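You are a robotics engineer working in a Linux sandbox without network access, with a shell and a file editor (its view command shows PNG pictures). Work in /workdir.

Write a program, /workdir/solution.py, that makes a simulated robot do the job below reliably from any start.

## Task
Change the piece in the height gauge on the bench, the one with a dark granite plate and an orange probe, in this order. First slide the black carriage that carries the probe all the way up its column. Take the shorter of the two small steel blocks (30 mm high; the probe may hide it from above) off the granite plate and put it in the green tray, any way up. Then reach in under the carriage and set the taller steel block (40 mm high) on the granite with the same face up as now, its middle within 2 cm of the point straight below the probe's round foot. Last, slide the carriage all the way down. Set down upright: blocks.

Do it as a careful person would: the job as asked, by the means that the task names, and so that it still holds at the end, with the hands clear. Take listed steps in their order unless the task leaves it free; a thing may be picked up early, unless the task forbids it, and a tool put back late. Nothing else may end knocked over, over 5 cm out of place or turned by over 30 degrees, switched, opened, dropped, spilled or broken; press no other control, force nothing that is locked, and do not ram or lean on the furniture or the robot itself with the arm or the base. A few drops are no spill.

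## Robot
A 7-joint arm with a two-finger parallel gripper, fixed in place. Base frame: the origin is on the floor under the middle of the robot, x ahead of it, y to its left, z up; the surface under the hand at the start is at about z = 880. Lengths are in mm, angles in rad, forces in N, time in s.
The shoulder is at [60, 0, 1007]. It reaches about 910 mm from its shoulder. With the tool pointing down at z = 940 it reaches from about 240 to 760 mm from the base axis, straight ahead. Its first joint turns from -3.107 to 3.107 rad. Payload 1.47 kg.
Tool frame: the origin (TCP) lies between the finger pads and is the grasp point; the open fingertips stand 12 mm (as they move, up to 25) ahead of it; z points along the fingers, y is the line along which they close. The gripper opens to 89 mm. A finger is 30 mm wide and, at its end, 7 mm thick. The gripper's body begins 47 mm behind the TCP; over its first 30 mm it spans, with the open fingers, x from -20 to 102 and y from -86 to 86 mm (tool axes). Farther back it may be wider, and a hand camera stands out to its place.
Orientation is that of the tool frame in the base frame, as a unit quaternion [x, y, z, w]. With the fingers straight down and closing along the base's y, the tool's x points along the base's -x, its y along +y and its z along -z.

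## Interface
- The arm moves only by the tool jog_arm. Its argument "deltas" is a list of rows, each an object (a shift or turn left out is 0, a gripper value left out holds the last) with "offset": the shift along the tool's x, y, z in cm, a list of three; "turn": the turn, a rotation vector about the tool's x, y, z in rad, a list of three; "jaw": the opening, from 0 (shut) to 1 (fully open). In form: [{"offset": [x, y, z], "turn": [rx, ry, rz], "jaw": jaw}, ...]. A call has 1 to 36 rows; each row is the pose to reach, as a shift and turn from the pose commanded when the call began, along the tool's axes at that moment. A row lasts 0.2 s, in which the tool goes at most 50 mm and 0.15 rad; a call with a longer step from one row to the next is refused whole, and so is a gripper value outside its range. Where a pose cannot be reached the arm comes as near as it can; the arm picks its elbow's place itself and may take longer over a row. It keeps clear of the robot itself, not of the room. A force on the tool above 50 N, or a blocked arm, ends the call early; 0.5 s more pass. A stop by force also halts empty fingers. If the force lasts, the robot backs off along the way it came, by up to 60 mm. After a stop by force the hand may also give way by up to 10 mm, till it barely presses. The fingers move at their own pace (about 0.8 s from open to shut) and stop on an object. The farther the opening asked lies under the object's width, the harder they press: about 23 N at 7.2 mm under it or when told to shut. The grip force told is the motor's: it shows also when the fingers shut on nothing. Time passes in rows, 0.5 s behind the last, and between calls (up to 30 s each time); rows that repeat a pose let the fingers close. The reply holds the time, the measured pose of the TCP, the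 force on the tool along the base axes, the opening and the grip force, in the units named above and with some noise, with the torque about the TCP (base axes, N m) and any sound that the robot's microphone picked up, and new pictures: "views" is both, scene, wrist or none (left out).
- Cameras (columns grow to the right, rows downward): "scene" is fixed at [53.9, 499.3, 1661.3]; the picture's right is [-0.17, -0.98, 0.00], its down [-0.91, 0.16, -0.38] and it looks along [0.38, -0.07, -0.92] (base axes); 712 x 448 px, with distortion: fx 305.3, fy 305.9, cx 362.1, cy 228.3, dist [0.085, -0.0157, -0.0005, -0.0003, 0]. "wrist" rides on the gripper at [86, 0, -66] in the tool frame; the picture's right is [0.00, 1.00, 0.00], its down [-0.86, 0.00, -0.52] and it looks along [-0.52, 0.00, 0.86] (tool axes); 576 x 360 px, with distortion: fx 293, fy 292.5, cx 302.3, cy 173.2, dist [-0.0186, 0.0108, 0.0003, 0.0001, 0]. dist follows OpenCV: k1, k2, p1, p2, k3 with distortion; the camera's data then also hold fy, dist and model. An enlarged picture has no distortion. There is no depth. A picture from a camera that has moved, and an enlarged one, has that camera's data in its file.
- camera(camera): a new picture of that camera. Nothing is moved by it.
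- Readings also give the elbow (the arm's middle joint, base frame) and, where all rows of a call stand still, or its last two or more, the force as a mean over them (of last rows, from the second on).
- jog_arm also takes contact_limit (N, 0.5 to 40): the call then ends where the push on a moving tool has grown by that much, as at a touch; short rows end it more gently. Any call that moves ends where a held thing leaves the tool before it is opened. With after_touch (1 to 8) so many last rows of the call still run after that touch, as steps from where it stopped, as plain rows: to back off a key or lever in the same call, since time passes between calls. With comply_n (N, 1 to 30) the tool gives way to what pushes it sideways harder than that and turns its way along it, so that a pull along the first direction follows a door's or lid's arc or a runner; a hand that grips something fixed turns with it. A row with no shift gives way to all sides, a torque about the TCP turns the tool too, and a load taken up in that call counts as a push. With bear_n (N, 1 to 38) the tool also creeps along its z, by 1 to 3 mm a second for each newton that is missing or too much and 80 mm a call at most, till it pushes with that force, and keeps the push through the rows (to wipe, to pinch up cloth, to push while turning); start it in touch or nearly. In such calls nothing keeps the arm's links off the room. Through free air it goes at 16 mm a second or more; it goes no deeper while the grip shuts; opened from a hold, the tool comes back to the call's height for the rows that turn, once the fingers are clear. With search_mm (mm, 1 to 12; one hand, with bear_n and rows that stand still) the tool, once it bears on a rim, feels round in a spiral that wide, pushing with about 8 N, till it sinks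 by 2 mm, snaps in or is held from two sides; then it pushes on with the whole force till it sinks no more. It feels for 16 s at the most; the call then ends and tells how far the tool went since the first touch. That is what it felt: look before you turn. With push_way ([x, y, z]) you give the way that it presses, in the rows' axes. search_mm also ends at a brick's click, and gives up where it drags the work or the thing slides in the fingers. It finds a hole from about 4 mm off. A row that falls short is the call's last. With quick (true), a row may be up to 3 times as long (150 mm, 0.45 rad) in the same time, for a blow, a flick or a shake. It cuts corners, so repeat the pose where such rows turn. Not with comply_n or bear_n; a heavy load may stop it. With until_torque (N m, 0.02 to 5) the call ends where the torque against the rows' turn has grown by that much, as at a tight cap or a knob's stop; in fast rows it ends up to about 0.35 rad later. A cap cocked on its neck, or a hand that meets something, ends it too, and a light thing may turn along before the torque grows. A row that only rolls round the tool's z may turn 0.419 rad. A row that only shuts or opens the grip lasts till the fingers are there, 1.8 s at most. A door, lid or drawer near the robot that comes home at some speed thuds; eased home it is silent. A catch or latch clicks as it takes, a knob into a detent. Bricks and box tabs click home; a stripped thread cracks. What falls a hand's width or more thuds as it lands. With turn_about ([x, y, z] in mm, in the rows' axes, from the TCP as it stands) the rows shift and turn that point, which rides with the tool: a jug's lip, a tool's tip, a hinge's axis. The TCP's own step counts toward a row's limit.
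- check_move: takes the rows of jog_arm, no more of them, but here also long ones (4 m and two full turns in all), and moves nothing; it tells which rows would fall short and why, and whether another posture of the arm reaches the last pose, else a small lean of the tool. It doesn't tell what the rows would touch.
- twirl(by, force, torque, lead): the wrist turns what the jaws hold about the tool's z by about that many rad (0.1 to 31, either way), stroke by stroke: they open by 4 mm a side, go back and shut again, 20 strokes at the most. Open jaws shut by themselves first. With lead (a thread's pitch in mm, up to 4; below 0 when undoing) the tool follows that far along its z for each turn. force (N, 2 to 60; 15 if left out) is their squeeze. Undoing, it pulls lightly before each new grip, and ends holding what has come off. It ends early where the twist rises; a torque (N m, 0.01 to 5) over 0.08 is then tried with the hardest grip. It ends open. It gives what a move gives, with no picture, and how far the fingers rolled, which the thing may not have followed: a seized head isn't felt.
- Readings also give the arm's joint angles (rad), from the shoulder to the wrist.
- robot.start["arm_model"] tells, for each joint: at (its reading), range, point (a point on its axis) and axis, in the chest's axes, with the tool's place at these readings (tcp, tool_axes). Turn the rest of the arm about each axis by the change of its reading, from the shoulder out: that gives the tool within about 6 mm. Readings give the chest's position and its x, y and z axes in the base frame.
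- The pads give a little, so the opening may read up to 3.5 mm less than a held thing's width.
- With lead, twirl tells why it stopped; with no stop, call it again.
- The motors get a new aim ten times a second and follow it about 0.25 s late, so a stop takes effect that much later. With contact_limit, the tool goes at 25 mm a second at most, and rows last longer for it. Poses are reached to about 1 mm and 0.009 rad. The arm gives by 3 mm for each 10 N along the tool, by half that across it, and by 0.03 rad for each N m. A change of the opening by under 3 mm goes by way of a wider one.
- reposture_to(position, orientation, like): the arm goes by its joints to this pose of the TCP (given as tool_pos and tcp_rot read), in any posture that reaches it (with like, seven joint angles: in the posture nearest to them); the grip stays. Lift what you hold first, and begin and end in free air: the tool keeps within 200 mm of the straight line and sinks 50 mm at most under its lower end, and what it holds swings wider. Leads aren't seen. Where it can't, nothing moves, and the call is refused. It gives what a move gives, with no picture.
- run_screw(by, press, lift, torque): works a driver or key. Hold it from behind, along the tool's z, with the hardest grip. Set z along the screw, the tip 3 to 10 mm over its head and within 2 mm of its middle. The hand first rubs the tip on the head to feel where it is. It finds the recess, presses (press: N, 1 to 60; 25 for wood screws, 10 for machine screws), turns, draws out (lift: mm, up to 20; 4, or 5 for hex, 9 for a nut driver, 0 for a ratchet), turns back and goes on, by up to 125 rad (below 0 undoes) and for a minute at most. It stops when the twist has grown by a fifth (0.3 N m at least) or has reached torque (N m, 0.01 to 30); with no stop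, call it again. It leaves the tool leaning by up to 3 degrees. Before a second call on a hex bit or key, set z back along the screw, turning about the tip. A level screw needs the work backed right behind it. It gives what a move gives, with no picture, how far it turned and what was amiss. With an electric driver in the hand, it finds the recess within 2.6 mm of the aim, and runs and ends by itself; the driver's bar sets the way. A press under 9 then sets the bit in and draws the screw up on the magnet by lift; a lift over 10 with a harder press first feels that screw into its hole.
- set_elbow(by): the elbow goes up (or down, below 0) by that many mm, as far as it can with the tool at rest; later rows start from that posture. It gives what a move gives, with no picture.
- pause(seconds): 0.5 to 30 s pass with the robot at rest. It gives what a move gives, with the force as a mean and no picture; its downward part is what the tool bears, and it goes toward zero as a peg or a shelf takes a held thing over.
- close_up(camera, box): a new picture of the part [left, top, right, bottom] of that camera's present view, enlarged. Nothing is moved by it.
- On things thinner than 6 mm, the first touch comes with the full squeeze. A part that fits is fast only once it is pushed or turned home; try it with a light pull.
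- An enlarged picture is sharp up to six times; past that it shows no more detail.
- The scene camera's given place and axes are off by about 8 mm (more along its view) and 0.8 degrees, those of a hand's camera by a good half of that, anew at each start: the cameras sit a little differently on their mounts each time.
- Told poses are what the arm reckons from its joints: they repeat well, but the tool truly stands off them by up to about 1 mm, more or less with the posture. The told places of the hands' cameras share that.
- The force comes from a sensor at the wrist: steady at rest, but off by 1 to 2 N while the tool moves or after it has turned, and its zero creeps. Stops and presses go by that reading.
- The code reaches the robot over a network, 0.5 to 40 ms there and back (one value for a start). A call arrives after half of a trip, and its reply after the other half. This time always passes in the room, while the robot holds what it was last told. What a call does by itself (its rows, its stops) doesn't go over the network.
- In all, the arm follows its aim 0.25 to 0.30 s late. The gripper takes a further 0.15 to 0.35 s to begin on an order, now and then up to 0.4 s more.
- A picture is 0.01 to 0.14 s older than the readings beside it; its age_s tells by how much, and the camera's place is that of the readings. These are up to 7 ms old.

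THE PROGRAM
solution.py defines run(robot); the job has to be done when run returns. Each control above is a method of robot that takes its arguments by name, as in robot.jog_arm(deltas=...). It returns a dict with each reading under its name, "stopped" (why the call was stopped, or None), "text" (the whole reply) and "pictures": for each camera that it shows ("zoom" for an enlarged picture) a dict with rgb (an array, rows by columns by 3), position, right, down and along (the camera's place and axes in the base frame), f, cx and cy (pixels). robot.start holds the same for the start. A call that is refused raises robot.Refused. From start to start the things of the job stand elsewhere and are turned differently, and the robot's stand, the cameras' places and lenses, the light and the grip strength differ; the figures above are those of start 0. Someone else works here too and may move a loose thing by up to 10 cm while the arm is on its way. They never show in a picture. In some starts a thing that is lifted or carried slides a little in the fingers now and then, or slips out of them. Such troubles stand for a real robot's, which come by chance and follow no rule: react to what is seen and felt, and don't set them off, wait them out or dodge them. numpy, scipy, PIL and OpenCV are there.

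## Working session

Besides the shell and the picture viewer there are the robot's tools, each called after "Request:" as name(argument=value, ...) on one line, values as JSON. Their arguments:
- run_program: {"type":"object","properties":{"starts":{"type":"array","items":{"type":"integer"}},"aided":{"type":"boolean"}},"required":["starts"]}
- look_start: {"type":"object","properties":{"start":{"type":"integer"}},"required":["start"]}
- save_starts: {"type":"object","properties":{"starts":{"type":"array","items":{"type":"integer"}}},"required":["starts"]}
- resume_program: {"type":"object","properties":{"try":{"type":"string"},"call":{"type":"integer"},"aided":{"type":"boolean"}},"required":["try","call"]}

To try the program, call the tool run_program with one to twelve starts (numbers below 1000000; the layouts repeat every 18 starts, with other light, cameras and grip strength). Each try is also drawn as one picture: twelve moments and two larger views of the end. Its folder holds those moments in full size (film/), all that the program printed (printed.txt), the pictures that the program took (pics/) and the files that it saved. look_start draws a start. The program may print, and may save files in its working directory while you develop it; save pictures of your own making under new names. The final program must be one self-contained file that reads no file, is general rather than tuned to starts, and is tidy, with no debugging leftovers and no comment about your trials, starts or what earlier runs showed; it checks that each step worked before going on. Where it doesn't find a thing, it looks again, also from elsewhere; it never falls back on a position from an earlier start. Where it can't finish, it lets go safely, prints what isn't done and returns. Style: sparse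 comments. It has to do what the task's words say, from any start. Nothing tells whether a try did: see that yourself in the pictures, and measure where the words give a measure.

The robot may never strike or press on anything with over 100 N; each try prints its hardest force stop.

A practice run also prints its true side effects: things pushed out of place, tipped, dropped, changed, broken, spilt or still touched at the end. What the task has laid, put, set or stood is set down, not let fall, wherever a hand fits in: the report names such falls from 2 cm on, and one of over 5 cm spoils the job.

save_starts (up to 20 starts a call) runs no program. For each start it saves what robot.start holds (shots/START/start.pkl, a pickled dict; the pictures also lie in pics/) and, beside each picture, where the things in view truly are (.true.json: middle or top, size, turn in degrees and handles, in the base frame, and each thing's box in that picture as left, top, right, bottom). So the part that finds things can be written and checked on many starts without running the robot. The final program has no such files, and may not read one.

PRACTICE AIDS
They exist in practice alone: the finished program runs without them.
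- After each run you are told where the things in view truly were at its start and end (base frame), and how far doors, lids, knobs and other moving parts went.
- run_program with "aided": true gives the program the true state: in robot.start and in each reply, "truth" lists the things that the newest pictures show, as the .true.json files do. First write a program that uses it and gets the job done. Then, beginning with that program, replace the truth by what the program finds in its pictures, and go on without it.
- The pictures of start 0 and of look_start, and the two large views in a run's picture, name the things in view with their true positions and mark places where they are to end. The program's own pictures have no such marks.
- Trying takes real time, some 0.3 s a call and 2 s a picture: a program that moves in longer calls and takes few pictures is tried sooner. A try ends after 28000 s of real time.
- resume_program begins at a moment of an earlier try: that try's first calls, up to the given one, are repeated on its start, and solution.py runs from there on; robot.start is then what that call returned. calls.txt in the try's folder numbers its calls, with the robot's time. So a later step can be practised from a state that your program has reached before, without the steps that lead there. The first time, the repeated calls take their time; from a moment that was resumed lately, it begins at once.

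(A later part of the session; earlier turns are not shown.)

View /workdir/pics/w.png

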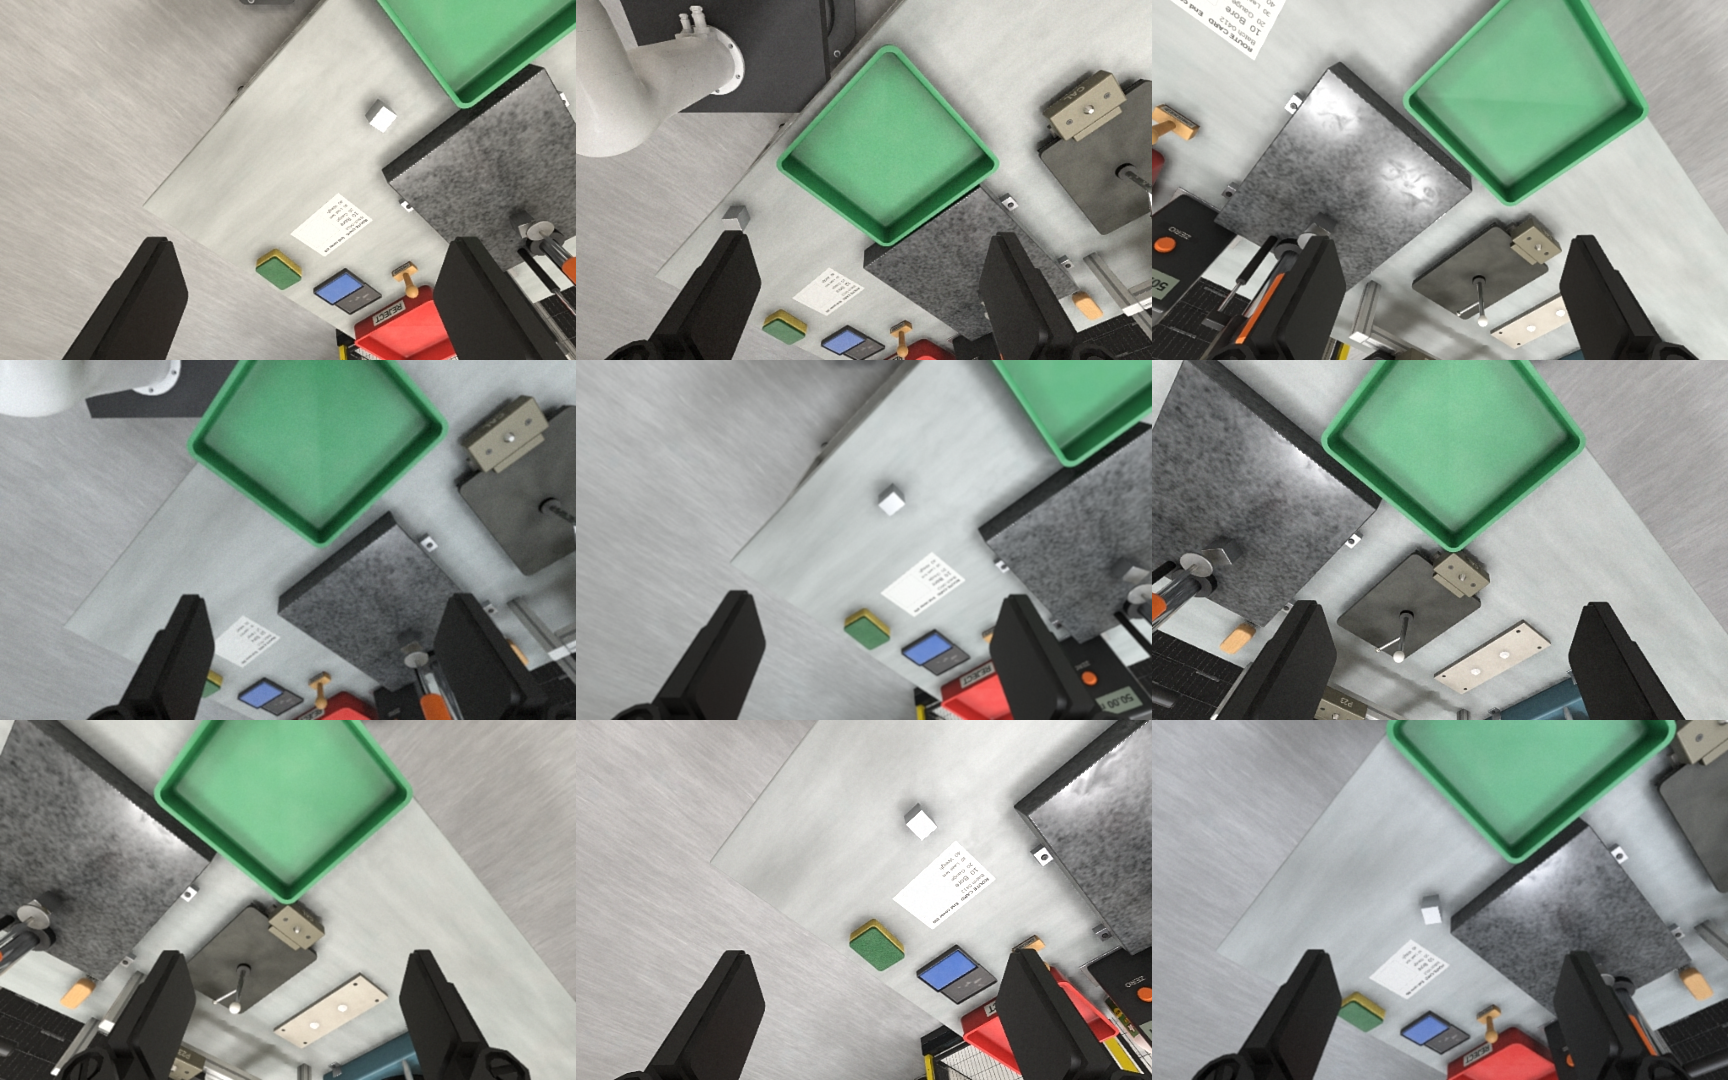

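```bash
mkdir -p /workdir/dev; cd /workdir/dev; cat > base.py <<'EOF'
import numpy as np, pickle
from scipy.spatial.transform import Rotation as Rot
from scipy.optimize import least_squares
Z = np.array([0,0,1.])
def unit(v):
    v=np.asarray(v,float); return v/np.linalg.norm(v)
def heading(a): return np.array([np.cos(a),np.sin(a),0.])
def tool_rot(az, tilt, roll=0.):
    """z leans by tilt from straight down toward az; roll 0: camera on the far/upper side."""
    h=heading(az); z=h*np.sin(tilt)-Z*np.cos(tilt); x=h*np.cos(tilt)+Z*np.sin(tilt)
    return np.c_[x,np.cross(z,x),z]@Rot.from_rotvec([0,0,roll]).as_matrix()
class Kin:
    def __init__(s,start):
        m=start['arm_model']; C=np.array(start['chest axes']).T; c=np.array(start['chest position'])
        C=np.eye(3); c=np.array([0,0,c[2]])
        s.at=np.array(m['at']); s.lo,s.hi=np.array(m['range']).T
        s.P=np.array(m['point'])@C.T+c; s.A=np.array([unit(a) for a in m['axis']])@C.T
        s.p=C@np.array(m['tcp'])+c; s.R=C@np.array(m['tool_axes']).T
    def fk(s,q,full=False):
        R=np.eye(3); t=np.zeros(3); P=[];A=[]
        Rs=Rot.from_rotvec(s.A*(np.asarray(q)-s.at)[:,None]).as_matrix()
        for i in range(7):
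            P.append(R@s.P[i]+t); A.append(R@s.A[i])
            t=t+R@(s.P[i]-Rs[i]@s.P[i]); R=R@Rs[i]
        if full: return R@s.p+t,R@s.R,np.array(P),np.array(A)
        return R@s.p+t,R@s.R
    def ik(s,p,R,q,n=100,margin=0.05):
        q=np.array(q,float)
        for _ in range(n):
            p0,R0,P,A=s.fk(q,True)
            e=np.r_[(p-p0)/300,Rot.from_matrix(R@R0.T).as_rotvec()]
            if np.abs(e).max()<1e-4: break
            J=np.r_[np.cross(A,p0-P).T/300,A.T]
            dq=J.T@np.linalg.solve(J@J.T+1e-3*np.eye(6),e)
            dq*=min(1,0.3/np.abs(dq).max())
            q=np.clip(q+dq,s.lo+margin,s.hi-margin)
        return q,np.linalg.norm(e)
class Arm:
    def __init__(s,robot):
        s.r=robot; s.take(robot.start); s.p,s.R=s.mp,s.mR
    def take(s,rep):
        s.last=rep; s.mp=np.array(rep['tool_pos']); s.mR=Rot.from_quat(rep['tcp_rot']).as_matrix(); s.q=np.array(rep['joint angles']); return rep
    def go(s,p,R=None,jaw=None,step=40,ang=0.13,hold=0,**kw):
        p=np.asarray(p,float); R=s.R if R is None else R
        while True:
            d=s.R.T@(p-s.p); w=Rot.from_matrix(s.R.T@R).as_rotvec()
            n=max(1,int(np.ceil(max(np.linalg.norm(d)/step,np.linalg.norm(w)/ang))))
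            m=min(n,36-hold)
            rows=[dict(offset=(d*(i+1)/n/10).tolist(),turn=(w*(i+1)/n).tolist()) for i in range(m)]
            rows+= [dict(rows[-1]) for _ in range(hold)]
            if jaw is not None:
                for r in rows: r['jaw']=jaw
            rep=s.take(s.r.jog_arm(deltas=rows,**kw))
            s.p=s.p+s.R@d*m/n; s.R=s.R@Rot.from_rotvec(w*m/n).as_matrix()
            print('go',np.round(p,1),'err',np.round(s.mp-s.p,1),np.round(Rot.from_matrix(s.mR@s.R.T).as_rotvec(),3),'q',s.q,'F',rep['force'],'op',rep['opening'],rep['grasp_force'],rep['stopped'])
            if rep['stopped']:
                s.p,s.R=s.mp,s.mR; return rep
            if m==n: return rep
    def rep(s,p,R,like=None):
        kw={} if like is None else dict(like=[float(x) for x in like])
        rep=s.take(s.r.reposture_to(position=[float(x) for x in p],orientation=Rot.from_matrix(R).as_quat().tolist(),**kw))
        s.p,s.R=np.array(p,float),R
        print('rep',np.round(p,1),'err',np.round(s.mp-s.p,1),'q',s.q,rep['stopped'])
        return rep
CAMP=np.array([86,0,-66.])
def view_pose(target,dist,az,elev,roll=0):
    # camera looks at target, along heading az, elev below the level
    R=tool_rot(az,np.pi/2-elev+0.544)
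    along=R@np.array([-.5177,0,.8556])
    R=Rot.from_rotvec(along*roll).as_matrix()@R
    return np.asarray(target)-along*dist-R@CAMP,R
EOF
cat > t1.py <<'EOF'
from base import *
s=pickle.load(open('../shots/12/start.pkl','rb'))
k=Kin(s)
np.set_printoptions(precision=2,suppress=True,linewidth=150)
print(k.fk(np.zeros(7),True))
d=np.radians
for name,p,R,q0 in [
 ('down',[400,50,1250],tool_rot(0,0),[0,0,0,1.3,0,1.5,0]),
 ('handle35',[860,175,1150],tool_rot(0,d(55),-np.pi/2),[0,0,0,1.3,0,1,-1.5]),
 ('handle20',[860,175,1150],tool_rot(0,d(70),-np.pi/2),[0,0,0,1.3,0,1,-1.5]),
 ('handle20lo',[860,175,1060],tool_rot(0,d(70),-np.pi/2),[0,0,0,1.3,0,1,-1.5]),
 ('handle0',[860,175,1150],tool_rot(0,d(90),-np.pi/2),[0,0,0,1.3,0,1,-1.5]),
 ('horiz',[765,100,950],tool_rot(0,d(75)),[0,0,0,1.3,0,-.5,0]),
 ('horizflip',[765,100,950],tool_rot(0,d(75)),[0,0,0,1.3,2.5,.5,-2.5]),
 ('under',[765,100,965],tool_rot(0,d(38),np.pi),[0,0,0,1.3,0,.5,2.9]),
 ('under',[765,100,965],tool_rot(0,d(38),np.pi),[0,0,0,1.3,0,.5,-2.9]),
 ('vert',[650,100,965],tool_rot(0,0),[0,0,0,1.3,0,.5,0]),
 ]:
    q,e=k.ik(np.array(p,float),R,q0); P=k.fk(q,True)[2]
    print(name,q,round(e,4),'elbow',P[3],'wrist',P[4],R[:,0])
EOF
python3 t1.py
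```

```text
(array([ -41.  ,    0.01, 1889.09]), array([[-1., -0., -0.],
       [ 0., -1., -0.],
       [-0., -0.,  1.]]), array([[  60.  ,    0.  , 1006.9 ],
       [  60.  ,    0.  , 1006.9 ],
       [  60.05,    0.05, 1299.92],
       [ 112.59,   -0.03, 1299.89],
       [  35.1 ,   -0.07, 1642.34],
       [  35.1 ,   -0.07, 1642.34],
       [ -40.92,   -0.02, 1739.29]]), array([[ 0.,  0.,  1.],
       [ 0.,  1.,  0.],
       [ 0.,  0.,  1.],
       [ 0.,  1., -0.],
       [ 0.,  0.,  1.],
       [ 0.,  1., -0.],
       [-0., -0.,  1.]]))
down [ 0.06 -0.26  0.06  1.47  0.02  1.93  0.13] 0.0 elbow [  33.97    1.82 1303.42] wrist [ 324.52   40.29 1496.76] [1. 0. 0.]
handle35 [ 0.22  0.69  0.04  0.99 -0.43  0.55 -1.07] 0.0001 elbow [ 281.4    52.19 1198.91] wrist [ 619.63  138.38 1236.93] [0. 1. 0.]
handle20 [ 0.36  0.64 -0.25  1.23 -0.77  0.13 -0.61] 0.0 elbow [ 266.23   62.55 1212.24] wrist [ 613.24  112.61 1193.5 ] [0. 1. 0.]
handle20lo [ 0.56  0.78 -0.63  1.31 -0.9  -0.09 -0.25] 0.0001 elbow [ 275.69   99.81 1186.11] wrist [ 621.78  101.19 1126.99] [0. 1. 0.]
handle0 [ 0.87  1.25 -1.63  1.28 -0.6  -0.46  0.34] 0.0 elbow [ 278.14  178.54 1102.5 ] wrist [ 613.25  103.24 1175.35] [0. 1. 0.]
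horiz [ 0.1   0.69  0.19  1.93  0.37 -0.84 -0.31] 0.0 elbow [ 284.48   33.57 1199.49] wrist [507.87 122.9  943.77] [0.26 0.   0.97]
horizflip [ 1.15  0.95 -1.16  1.75  3.    0.36 -2.15] 0.0001 elbow [ 206.    208.88 1160.7 ] wrist [ 537.45  163.49 1054.14] [0.26 0.   0.97]
under [ 0.71  0.55 -0.63  1.7   0.48  0.35  3.  ] 0.0001 elbow [ 224.31  100.18 1233.99] wrist [ 553.8   110.38 1113.12] [-0.79 -0.   -0.62]
under [ 0.07  0.46  0.08  1.71 -0.36  0.33 -2.71] 0.0 elbow [ 236.32   16.99 1246.13] wrist [ 558.84   67.93 1117.06] [-0.79 -0.   -0.62]
vert [ 0.08  0.45  0.11  1.46 -0.05  1.24  0.2 ] 0.0 elbow [ 232.35   19.93 1248.78] wrist [ 575.4    84.92 1211.75] [1. 0. 0.]
```

```bash
cd /workdir/dev; cat > e1.py <<'EOF'
def run(robot):
    A=Arm(robot); K=Kin(robot.start); d=np.radians
    print(robot.start['truth'])
    log=[]
    def snap(name,cam='wrist',box=None):
        r=robot.camera(camera=cam) if box is None else robot.close_up(camera=cam,box=box)
        log.append((name,r,A.last))
        if len(log)<4: print(name,r['text'],{k:{a:(b if a!='rgb' else b.shape) for a,b in v.items()} for k,v in r['pictures'].items()})
    spot=np.array([780,100,930.])
    p,R=view_pose(spot+[0,0,60],420,0,d(55))
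    A.rep(p,R,[0,0,0,1.3,0,1,0]); snap('a'); snap('az',box=[150,0,450,200]); snap('af',box=[0,0,576,360]); snap('s','scene')
    p,R=view_pose(spot+[40,0,130],330,0,d(35)); A.go(p,R); snap('b'); snap('bz',box=[150,20,450,340]);snap('s','scene')
    p,R=view_pose(spot+[40,0,130],330,d(-50),d(40)); A.go(p,R); snap('c'); snap('cz',box=[150,20,450,340])
    p,R=view_pose(spot+[40,0,130],350,0,d(45)); A.go(p,R)
    p,R=view_pose(spot+[40,0,130],330,d(55),d(40)); A.go(p,R); snap('d'); snap('dz',box=[150,20,450,340])
    p,R=view_pose(spot+[0,0,130],380,0,d(80)); A.go(p,R); snap('e'); snap('ez',box=[150,20,450,340])
    A.go([500,200,1250],tool_rot(0,0)); snap('f'); snap('s','scene'); snap('sz','scene',[180,80,340,240])
    pickle.dump(log,open('e1.pkl','wb'))
EOF
cat base.py e1.py > ../solution.py
```

```text
(no output)
```

Request:
run_program(starts=[12], aided=true)

```text
start 12: the program ran to its end; ended at 20 s after 23 calls; force stops 0; side effects: comparator carriage was not taken as far as it goes; picture: runs/002_start12/film.png
truly, at the start (base frame, mm): probe carriage middle [841.0, 102.0, 1107.0], slid to 40.0 (shut 0.0, open 90.0); setting block middle [783.0, 87.0, 945.0], turned -25.0 degrees; parts tray middle [400.0, 250.0, 905.0], turned -90.0 degrees; setting block middle [420.0, 48.0, 900.0], turned -105.0 degrees; probe spot top [780.0, 100.0, 930.0], turned -90.0 degrees
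truly, at the end (base frame, mm): probe carriage middle [841.0, 102.0, 1107.0], slid to 40.0 (shut 0.0, open 90.0); setting block middle [783.0, 87.0, 945.0], turned -25.0 degrees; parts tray middle [400.0, 250.0, 905.0], turned -90.0 degrees; setting block middle [420.0, 48.0, 900.0], turned -105.0 degrees; probe spot top [780.0, 100.0, 930.0], turned -90.0 degrees; probe plunger middle [780.0, 100.0, 1002.0], slid to -0.0 (shut 0.0, open 60.0)
truly, parts that move: probe carriage slides from 0 (shut) to 90 (open) mm: 40 at the start, 40 to 40 on the way, 40 at the end; probe plunger slides from 0 (shut) to 60 (open) mm: -0 at the start, -0 to -0 on the way, -0 at the end; zero button slides from 0 (shut) to 3 (open) mm: -0 at the start, -0 to -0 on the way, -0 at the end; right swing clamp of pallet twenty-three turns from 0 (shut) to 95 (open) degrees: 0 at the start, 0 to 0 on the way, 0 at the end; spray bottle trigger turns from 0 (shut) to 20 (open) degrees: -0 at the start, -0 to -0 on the way, -0 at the end
0, 30.0, 30.0], 'yaw': -25.0, 'tilt': 0, 'foot_top_z': [930.0, 960.0]}, {'name': 'parts tray', 'centre': [400.0, 250.0, 905.0], 'size': [250.0, 250.0, 50.0], 'yaw': -90.0, 'tilt': 0, 'foot_top_z': [880.0, 930.0]}, {'name': 'setting block', 'centre': [420.0, 48.0, 900.0], 'size': [35.0, 30.0, 40.0], 'yaw': -105.0, 'tilt': 0, 'foot_top_z': [880.0, 920.0]}, {'name': 'probe spot', 'top': [780.0, 100.0, 930.0], 'size': [50.0, 50.0], 'yaw': -90.0}]
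rep [ 564.8  100.  1228.8] err [0.  0.1 0.2] q [ 0.298 -0.482 -0.103  2.286 -0.881  0.276  0.902] None
a taken {'wrist': {'position': array([ 538.1,  100.8, 1335.3]), 'right': array([-0.0031, -1.    ,  0.0013]), 'down': array([-0.8192,  0.0017, -0.5736]), 'along': array([ 0.5735, -0.0028, -0.8192]), 'f': 293.0, 'cx': 302.3, 'cy': 173.2, 'fy': 292.5, 'dist': array([-0.0186,  0.0108,  0.0003,  0.0001,  0.    ]), 'model': 'radial', 'age_s': 0.04, 'rgb': (360, 576, 3)}}
az 1.77 times; it has an f, cx and cy of its own {'zoom': {'position': array([ 538.1,  100.8, 1335.3]), 'right': array([-0.0031, -1.    ,  0.0013]), 'down': array([-0.8192,  0.0017, -0.5735]), 'along': array([ 0.5735, -0.0028, -0.8192]), 'f': 520.0, 'cx': 292.1, 'cy': 310.5, 'age_s': 0.017, 'rgb': (358, 576, 3)}}
af 0.99 times; it has an f, cx and cy of its own {'zoom': {'position': array([ 538.1,  100.8, 1335.3]), 'right': array([-0.0031, -1.    ,  0.0013]), 'down': array([-0.8192,  0.0017, -0.5735]), 'along': array([ 0.5735, -0.0028, -0.8192]), 'f': 289.4, 'cx': 302.1, 'cy': 172.5, 'age_s': 0.027, 'rgb': (358, 576, 3)}}
go [ 609.8  100.  1159.1] err [-0.2  0.8 -0.7] [-0.001 -0.     0.001] q [ 0.115 -0.283  0.082  2.25  -2.599  0.375  2.665] F [-0.1, -0.8, 0.2] op 88.7 0.0 None
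go [ 691.   253.8 1177. ] err [ 0.  -0.3  0.8] [ 0.    -0.003  0.002] q [ 0.515  0.695  0.438  1.068 -1.667  1.745  1.744] F [0.0, -0.6, 0.3] op 88.7 0.2 None
go [ 616.1  100.  1208.2] err [-0.2 -0.4  0.5] [ 0.001  0.004 -0.002] q [-0.061 -0.274  0.122  2.101 -1.831  0.051  1.88 ] F [0.1, -0.3, 0.1] op 88.7 0.1 None
go [ 704.8  -64.5 1177. ] err [ 0.2  0.9 -0. ] [ 0.    -0.002  0.006] q [ 1.913 -1.649 -1.091  1.58  -0.775  0.895 -0.766] F [0.4, -0.3, 0.3] op 88.7 0.1 None
go [ 692.8  100.  1328. ] err [ 0.  -2.9  0.9] [ 0.004 -0.001 -0.   ] q [ 2.588 -0.532 -1.733  0.915 -0.937  1.408  0.469] F [0.4, -1.8, 0.3] op 88.7 0.0 None
go [ 500.  200. 1250.] err [ 0.1 -0.5 -0.3] [-0.002  0.    -0.002] q [ 2.946 -0.546 -1.763  0.737 -0.668  2.176  0.733] F [0.1, -0.4, 0.8] op 88.7 0.0 None
```

```bash
cd /workdir; ls runs/002_start12 runs/002_start12/*/; cat runs/002_start12/calls.txt | cut -c1-150; cat > dev/mont.py <<'EOF'
import sys
from PIL import Image
def mont(files,out,cols=3,scale=1.0):
    ims=[Image.open(f).convert('RGB') if isinstance(f,str) else Image.fromarray(f) for f in files]
    if scale!=1: ims=[i.resize((int(i.width*scale),int(i.height*scale)),Image.LANCZOS) for i in ims]
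    w=max(i.width for i in ims); h=max(i.height for i in ims)
    im=Image.new('RGB',(w*cols,h*((len(ims)+cols-1)//cols)))
    for k,i in enumerate(ims): im.paste(i,(w*(k%cols),h*(k//cols)))
    im.save(out)
if __name__=='__main__':
    mont(sys.argv[4:],sys.argv[1],int(sys.argv[2]),float(sys.argv[3]))
EOF
python3 -c "
import pickle,sys
sys.path.insert(0,'dev')
from mont import mont
L=pickle.load(open('runs/002_start12/e1.pkl','rb'))
g={n:list(r['pictures'].values())[0]['rgb'] for n,r,_ in L}
mont([g[n] for n in 'a az f b c d bz cz dz'.split()],'pics/t.png')
"
```

```text
runs/002_start12:
calls.txt
e1.pkl
film
film.png
pics
printed.txt
solution.py

runs/002_start12/film/:
00_0s.png
01_5s.png
02_5s.png
03_6s.png
04_6s.png
05_15s.png
06_15s.png
07_20s.png
08_20s.png
09_20s.png
10_20s.png
11_20s.png

runs/002_start12/pics/:
000_scene.json
000_scene.png
000_wrist.json
000_wrist.png
002_wrist.json
002_wrist.png
003_zoom.json
003_zoom.png
004_zoom.json
004_zoom.png
005_scene.json
005_scene.png
007_wrist.json
007_wrist.png
008_zoom.json
008_zoom.png
009_scene.json
009_scene.png
011_wrist.json
011_wrist.png
012_zoom.json
012_zoom.png
016_wrist.json
016_wrist.png
017_zoom.json
017_zoom.png
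019_wrist.json
019_wrist.png
020_zoom.json
020_zoom.png
023_wrist.json
023_wrist.png
024_scene.json
024_scene.png
025_zoom.json
025_zoom.png
1 4.6 s reposture_to
2 4.6 s camera
3 4.6 s close_up
4 4.6 s close_up
5 4.6 s camera
6 6.4 s jog_arm
7 6.5 s camera
8 6.5 s close_up
9 6.5 s camera
10 9.2 s jog_arm
11 9.2 s camera
12 9.2 s close_up
13 11.3 s jog_arm
14 15.1 s jog_arm
15 15.1 s camera
16 15.1 s close_up
17 17.7 s jog_arm
18 17.7 s camera
19 17.7 s close_up
20 20.3 s jog_arm
21 20.3 s camera
22 20.3 s camera
23 20.3 s close_up
```

View /workdir/pics/t.png

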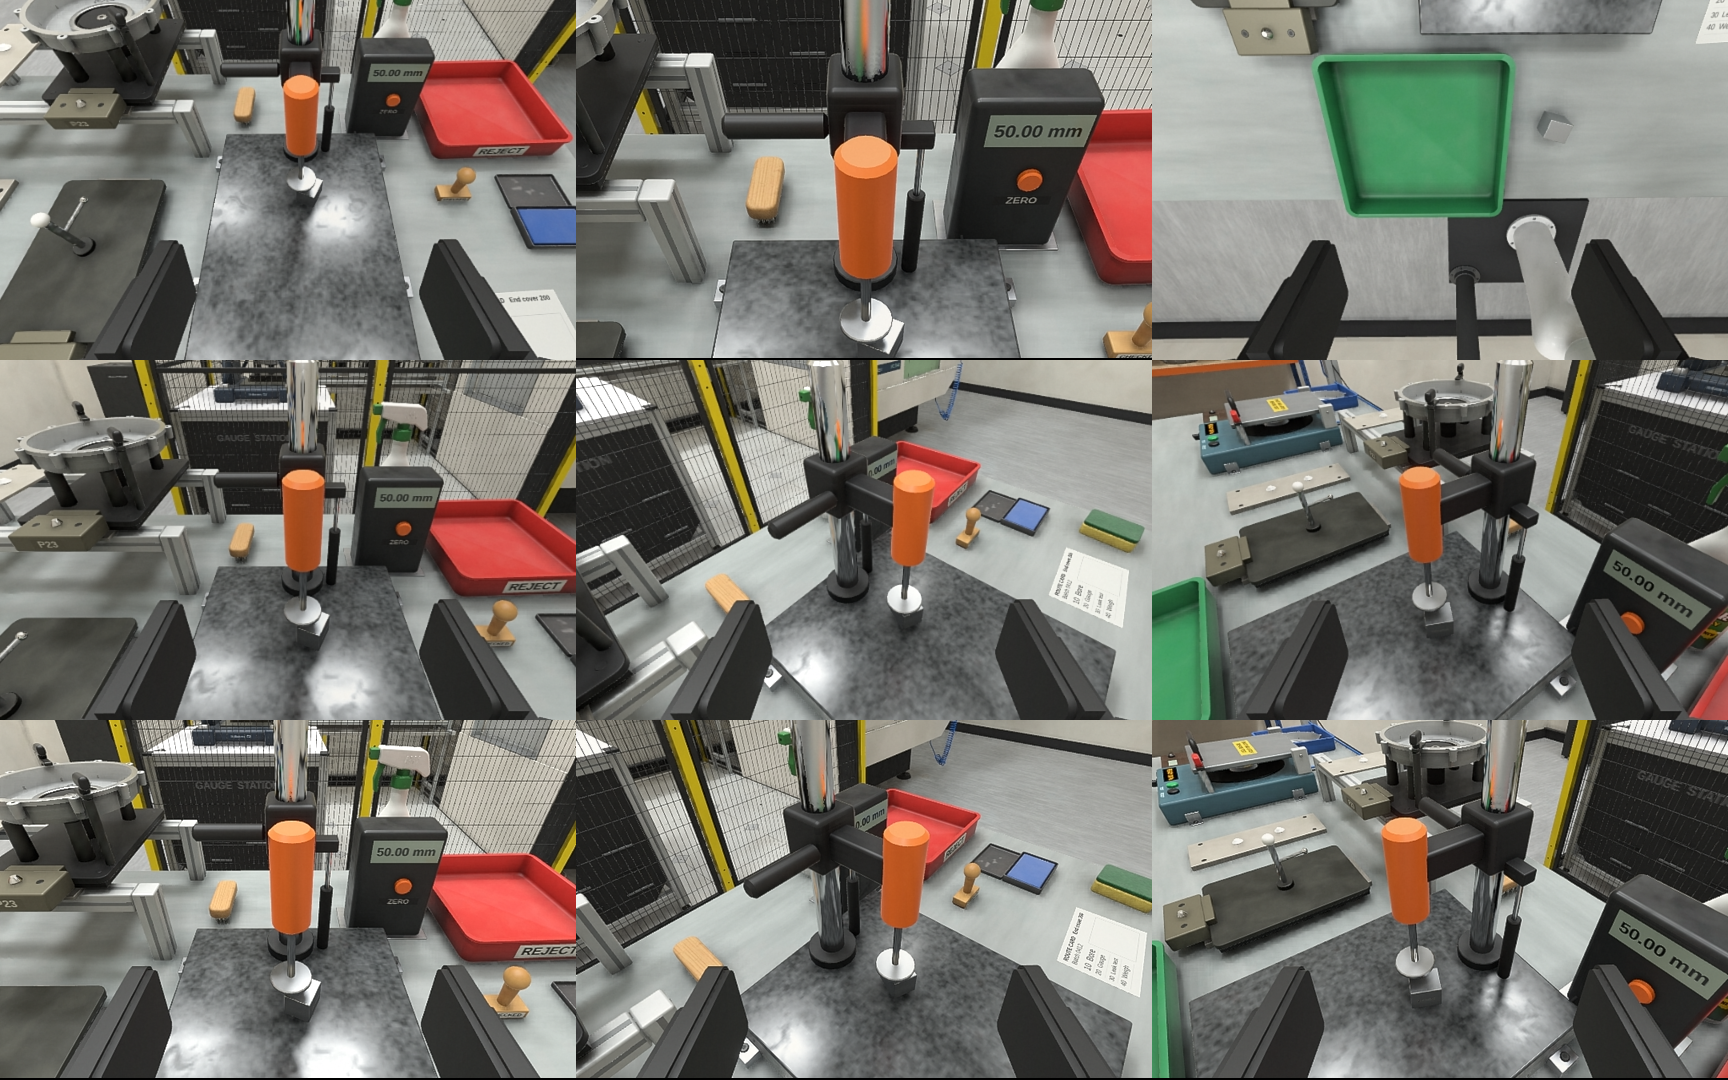

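```bash
cd /workdir/dev; cat > cam.py <<'EOF'
import numpy as np, cv2
class Cam:
    def __init__(s,pic):
        s.rgb=pic['rgb']; s.c=np.array(pic['position'],float)
        R=np.array([pic['right'],pic['down'],pic['along']],float).T
        U,_,V=np.linalg.svd(R); s.R=U@V
        s.K=np.array([[pic['f'],0,pic['cx']],[0,pic.get('fy',pic['f']),pic['cy']],[0,0,1]])
        if 'dist' in pic: s.rgb=cv2.undistort(s.rgb,s.K,np.array(pic['dist']))
    def px(s,P):
        X=(np.asarray(P,float)-s.c)@s.R
        return X[...,:2]/X[...,2:]*np.diag(s.K)[:2]+s.K[:2,2]
    def ray(s,uv):
        uv=np.asarray(uv,float); x=(uv-s.K[:2,2])/np.diag(s.K)[:2]
        return np.concatenate([x,np.ones(x.shape[:-1]+(1,))],-1)@s.R.T
    def at(s,uv,z,ax=2):
        r=s.ray(uv); return s.c+r*((z-s.c[ax])/r[...,ax:ax+1])
def tri(obs):
    A=np.zeros((3,3));b=np.zeros(3)
    for c,uv in obs:
        r=c.ray(uv); r/=np.linalg.norm(r); M=np.eye(3)-np.outer(r,r); A+=M;b+=M@c.c
    P=np.linalg.solve(A,b)
    return P,[np.round(c.px(P)-uv,1) for c,uv in obs]
EOF
cat > t2.py <<'EOF'
from cam import *
import pickle
np.set_printoptions(precision=1,suppress=True,linewidth=150)
L=pickle.load(open('../runs/002_start12/e1.pkl','rb'))
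g={n:Cam(list(r['pictures'].values())[0]) for n,r,_ in L}
O=np.array([780,100,930])
def T(n,*o): P,e=tri([(g[a],np.array(b,float)) for a,b in o]); print(n,P-O,e)
T('top',('az',(866-576,155)),('bz',(291,830-720)),('cz',(906-576,831-720)),('dz',(1409-1152,826-720)))
T('foot',('az',(866-576,319)),('bz',(291,978-720)),('cz',(896-576,963-720)),('dz',(1414-1152,963-720)))
print('plate',g['az'].at([[733-576,240],[997-576,240]],930)-O,g['f'].at([[1420-1152,34],[1652-1152,34]],930)-O)
print('handle',g['bz'].at([[194,832-720],[266,832-720],[230,824-720],[230,841-720]],860,0)-O)
print('probe',g['az'].at([[835-576,165],[898-576,165],[840-576,319],[892-576,319]],780,0)-O)
print('probe front',g['bz'].at([[291,934-720],[291,846-720]],762,0)-O)
print('colbase',g['az'].at([[833-576,262],[897-576,262],[903-576,270],[917-576,270]],860,0)-O)
print('tray',g['f'].at([[1312-1152,54],[1516-1152,54],[1348-1152,218],[1502-1152,218]],930))
from mont import mont
S=[r for n,r,_ in L if n in('s','sz')]
mont([list(r['pictures'].values())[0]['rgb'] for r in S],'../pics/t.png',2)
EOF
python3 t2.py
```

```text
top [  1.4   0.3 215.3] [array([ 1.2, -3.6]), array([ 1.2, -0.3]), array([-2.8, -0.6]), array([-3.7,  3.1])]
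foot [-2.   0.3 48.8] [array([1.3, 1.1]), array([ 0.6, -0.7]), array([-0.8,  0.5]), array([-0.5, -0.6])]
plate [[ 132.6  141.1    0. ]
 [ 132.1 -136.4    0. ]] [[-233.   140.9    0. ]
 [-233.7 -137.1    0. ]]
handle [[ 80.  101.7 177.2]
 [ 80.   27.1 177.4]
 [ 80.   63.5 186.1]
 [ 80.   65.5 167. ]]
probe [[  0.   19.  206.8]
 [  0.  -17.5 206.8]
 [  0.   22.9  47.5]
 [  0.  -20.3  47.4]]
probe front [[-18.    1.  124.9]
 [-18.    1.2 211.1]]
colbase [[ 80.   32.7  26.1]
 [ 80.  -28.2  26. ]
 [ 80.  -34.6  14. ]
 [ 80.  -48.2  14. ]]
tray [[524.9 375.9 930. ]
 [524.2 123.5 930. ]
 [263.1 381.2 930. ]
 [262.2 119.4 930. ]]
```

View /workdir/pics/t.png

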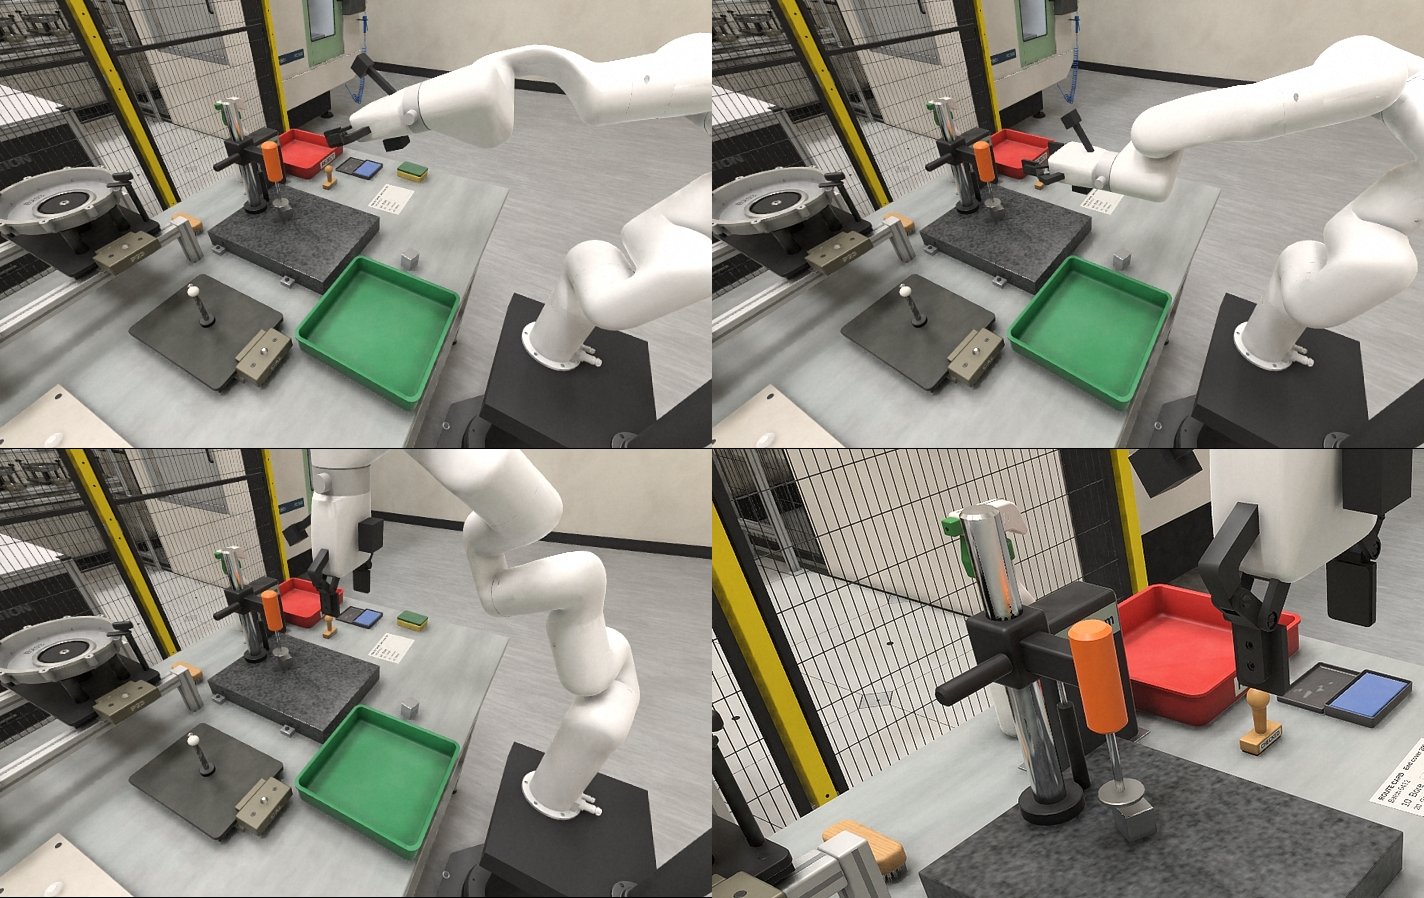

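```bash
cd /workdir/dev; cat > e2.py <<'EOF'
def run(robot):
    A=Arm(robot); K=Kin(robot.start); d=np.radians
    log=[]
    def snap(name,cam='wrist',box=None):
        r=robot.camera(camera=cam) if box is None else robot.close_up(camera=cam,box=box)
        log.append((name,r,A.last))
    S=Cam(robot.start['pictures']['scene'])
    c=np.array([470,150,1250.])
    los=unit(c-S.c)
    z=unit(np.cross(Z,los)); 
    if z[0]<0: z=-z
    y=-los; x=np.cross(y,z)
    if x[2]<0: x,y=-x,-y
    R=np.c_[x,y,z]; p=c+z*50
    q,e=K.ik(p,R,[0,0,0,1.3,0,1,0]); print(q,e)
    u,v=S.px(c)
    box=[int(u-80),int(v-65),int(u+80),int(v+35)]
    A.rep(p,R,q)
    for j in (1,.7,.55,.35,.2,0):
        A.go(p,jaw=j,hold=6); snap('y%g'%j,'scene',box); snap('w%g'%j)
    R=R@Rot.from_rotvec([0,0,np.pi/2]).as_matrix()
    box=[int(u-90),int(v-56),int(u+90),int(v+56)]
    A.go(p,R,jaw=1)
    for j in (1,.55,.35):
        A.go(p,jaw=j,hold=6); snap('x%g'%j,'scene',box)
    pickle.dump(log,open('e2.pkl','wb'))
EOF
cat base.py cam.py e2.py > ../solution.py
```

```text
(no output)
```

Request:
run_program(starts=[12], aided=true)

```text
start 12: the program ran to its end; ended at 28 s after 26 calls; force stops 0; side effects: comparator carriage was not taken as far as it goes; picture: runs/003_start12/film.png
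truly, at the start (base frame, mm): probe carriage middle [841.0, 102.0, 1107.0], slid to 40.0 (shut 0.0, open 90.0); setting block middle [783.0, 87.0, 945.0], turned -25.0 degrees; parts tray middle [400.0, 250.0, 905.0], turned -90.0 degrees; setting block middle [420.0, 48.0, 900.0], turned -105.0 degrees; probe spot top [780.0, 100.0, 930.0], turned -90.0 degrees
truly, at the end (base frame, mm): probe carriage middle [841.0, 102.0, 1107.0], slid to 40.0 (shut 0.0, open 90.0); setting block middle [783.0, 87.0, 945.0], turned -25.0 degrees; parts tray middle [400.0, 250.0, 905.0], turned -90.0 degrees; setting block middle [420.0, 48.0, 900.0], turned -105.0 degrees; probe spot top [780.0, 100.0, 930.0], turned -90.0 degrees; probe plunger middle [780.0, 100.0, 1002.0], slid to -0.0 (shut 0.0, open 60.0)
truly, parts that move: probe carriage slides from 0 (shut) to 90 (open) mm: 40 at the start, 40 to 40 on the way, 40 at the end; probe plunger slides from 0 (shut) to 60 (open) mm: -0 at the start, -0 to -0 on the way, -0 at the end
[ 1.16446578 -0.6340359  -0.53961686  2.59141075  0.44591404 -0.58218892
 -0.26603885] 4.737649447169329e-05
rep [ 514.7  172.3 1250. ] err [ 0.1  0.1 -0.3] q [-0.068 -0.637  0.386  2.337  2.354  0.3   -1.721] None
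go [ 514.7  172.3 1250. ] err [-0.   0.2  0. ] [0.004 0.001 0.001] q [-0.065 -0.635  0.382  2.337  2.354  0.298 -1.712] F [0.1, -0.3, 0.6] op 88.7 0.1 None
go [ 514.7  172.3 1250. ] err [-0.   0.2  0. ] [0.004 0.001 0.001] q [-0.065 -0.635  0.382  2.337  2.354  0.298 -1.712] F [0.4, -0.6, 0.7] op 61.9 0.1 None
go [ 514.7  172.3 1250. ] err [-0.   0.2  0. ] [0.004 0.001 0.001] q [-0.065 -0.635  0.382  2.337  2.354  0.298 -1.712] F [0.5, -0.7, 0.6] op 48.8 0.1 None
go [ 514.7  172.3 1250. ] err [-0.   0.2  0. ] [0.004 0.001 0.001] q [-0.065 -0.635  0.382  2.337  2.354  0.298 -1.712] F [0.3, -0.4, 0.4] op 30.8 0.1 None
go [ 514.7  172.3 1250. ] err [-0.   0.2  0. ] [0.004 0.001 0.001] q [-0.065 -0.635  0.382  2.337  2.354  0.298 -1.712] F [0.3, -0.2, 0.5] op 18.0 0.1 None
go [ 514.7  172.3 1250. ] err [-0.   0.2  0. ] [0.004 0.001 0.001] q [-0.065 -0.635  0.382  2.337  2.354  0.298 -1.712] F [0.3, -0.4, 0.4] op 0.0 22.3 None
go [ 514.7  172.3 1250. ] err [ 0.3 -0.   0.2] [ 0.001  0.005 -0.004] q [ 0.393 -0.56   0.009  2.251  2.676  0.131 -0.67 ] F [0.6, -0.7, 0.7] op 88.7 0.0 None
go [ 514.7  172.3 1250. ] err [-0.1 -0.   0.3] [-0.003  0.002 -0.004] q [ 0.393 -0.56   0.009  2.251  2.674  0.131 -0.67 ] F [0.7, -0.6, 0.7] op 88.7 0.0 None
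go [ 514.7  172.3 1250. ] err [-0.1 -0.   0.3] [-0.003  0.002 -0.004] q [ 0.393 -0.56   0.009  2.251  2.674  0.131 -0.67 ] F [0.6, -0.6, 0.6] op 48.8 0.1 None
go [ 514.7  172.3 1250. ] err [-0.1 -0.   0.3] [-0.003  0.002 -0.004] q [ 0.393 -0.56   0.009  2.251  2.674  0.131 -0.67 ] F [0.7, -0.4, 0.7] op 30.8 0.0 None
```

```bash
cd /workdir/dev; cat > t3.py <<'EOF'
from cam import *
from base import *
from mont import mont
L=pickle.load(open('../runs/003_start12/e2.pkl','rb'))
g={n:(Cam(list(r['pictures'].values())[0]),s) for n,r,s in L}
out=[]
for n in ['y1','y0.35','x0.55','x0.35']:
    c,s=g[n]; p=np.array(s['tool_pos']); R=Rot.from_quat(s['tcp_rot']).as_matrix()
    k=3
    zz,xx=np.meshgrid(np.arange(-200,50,1/k),np.arange(130,-80,-1/k) if n[0]=='y' else np.arange(105,-105,-1/k))
    P=p+zz[...,None]*R[:,2]+xx[...,None]*R[:,0 if n[0]=='y' else 1]
    uv=c.px(P).astype(np.float32)
    im=cv2.remap(c.rgb,uv[...,0],uv[...,1],cv2.INTER_CUBIC)
    im=(255*(im/255)**.6).astype(np.uint8)
    for z in range(-200,50,20):
        X=int((z+200)*k); im[::4,X]=(255,0,0); cv2.putText(im,str(z),(X+2,12),0,.4,(255,255,0))
    for x in range(-100,130,20):
        Y=int((xx[0,0]-x)*k)
        if 0<=Y<im.shape[0]: im[Y,::4]=(255,0,0); cv2.putText(im,str(x),(2,Y-2),0,.4,(255,255,0))
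    out.append(im)
mont(out,'../pics/t.png',2)
EOF
python3 t3.py
```

```text
(no output)
```

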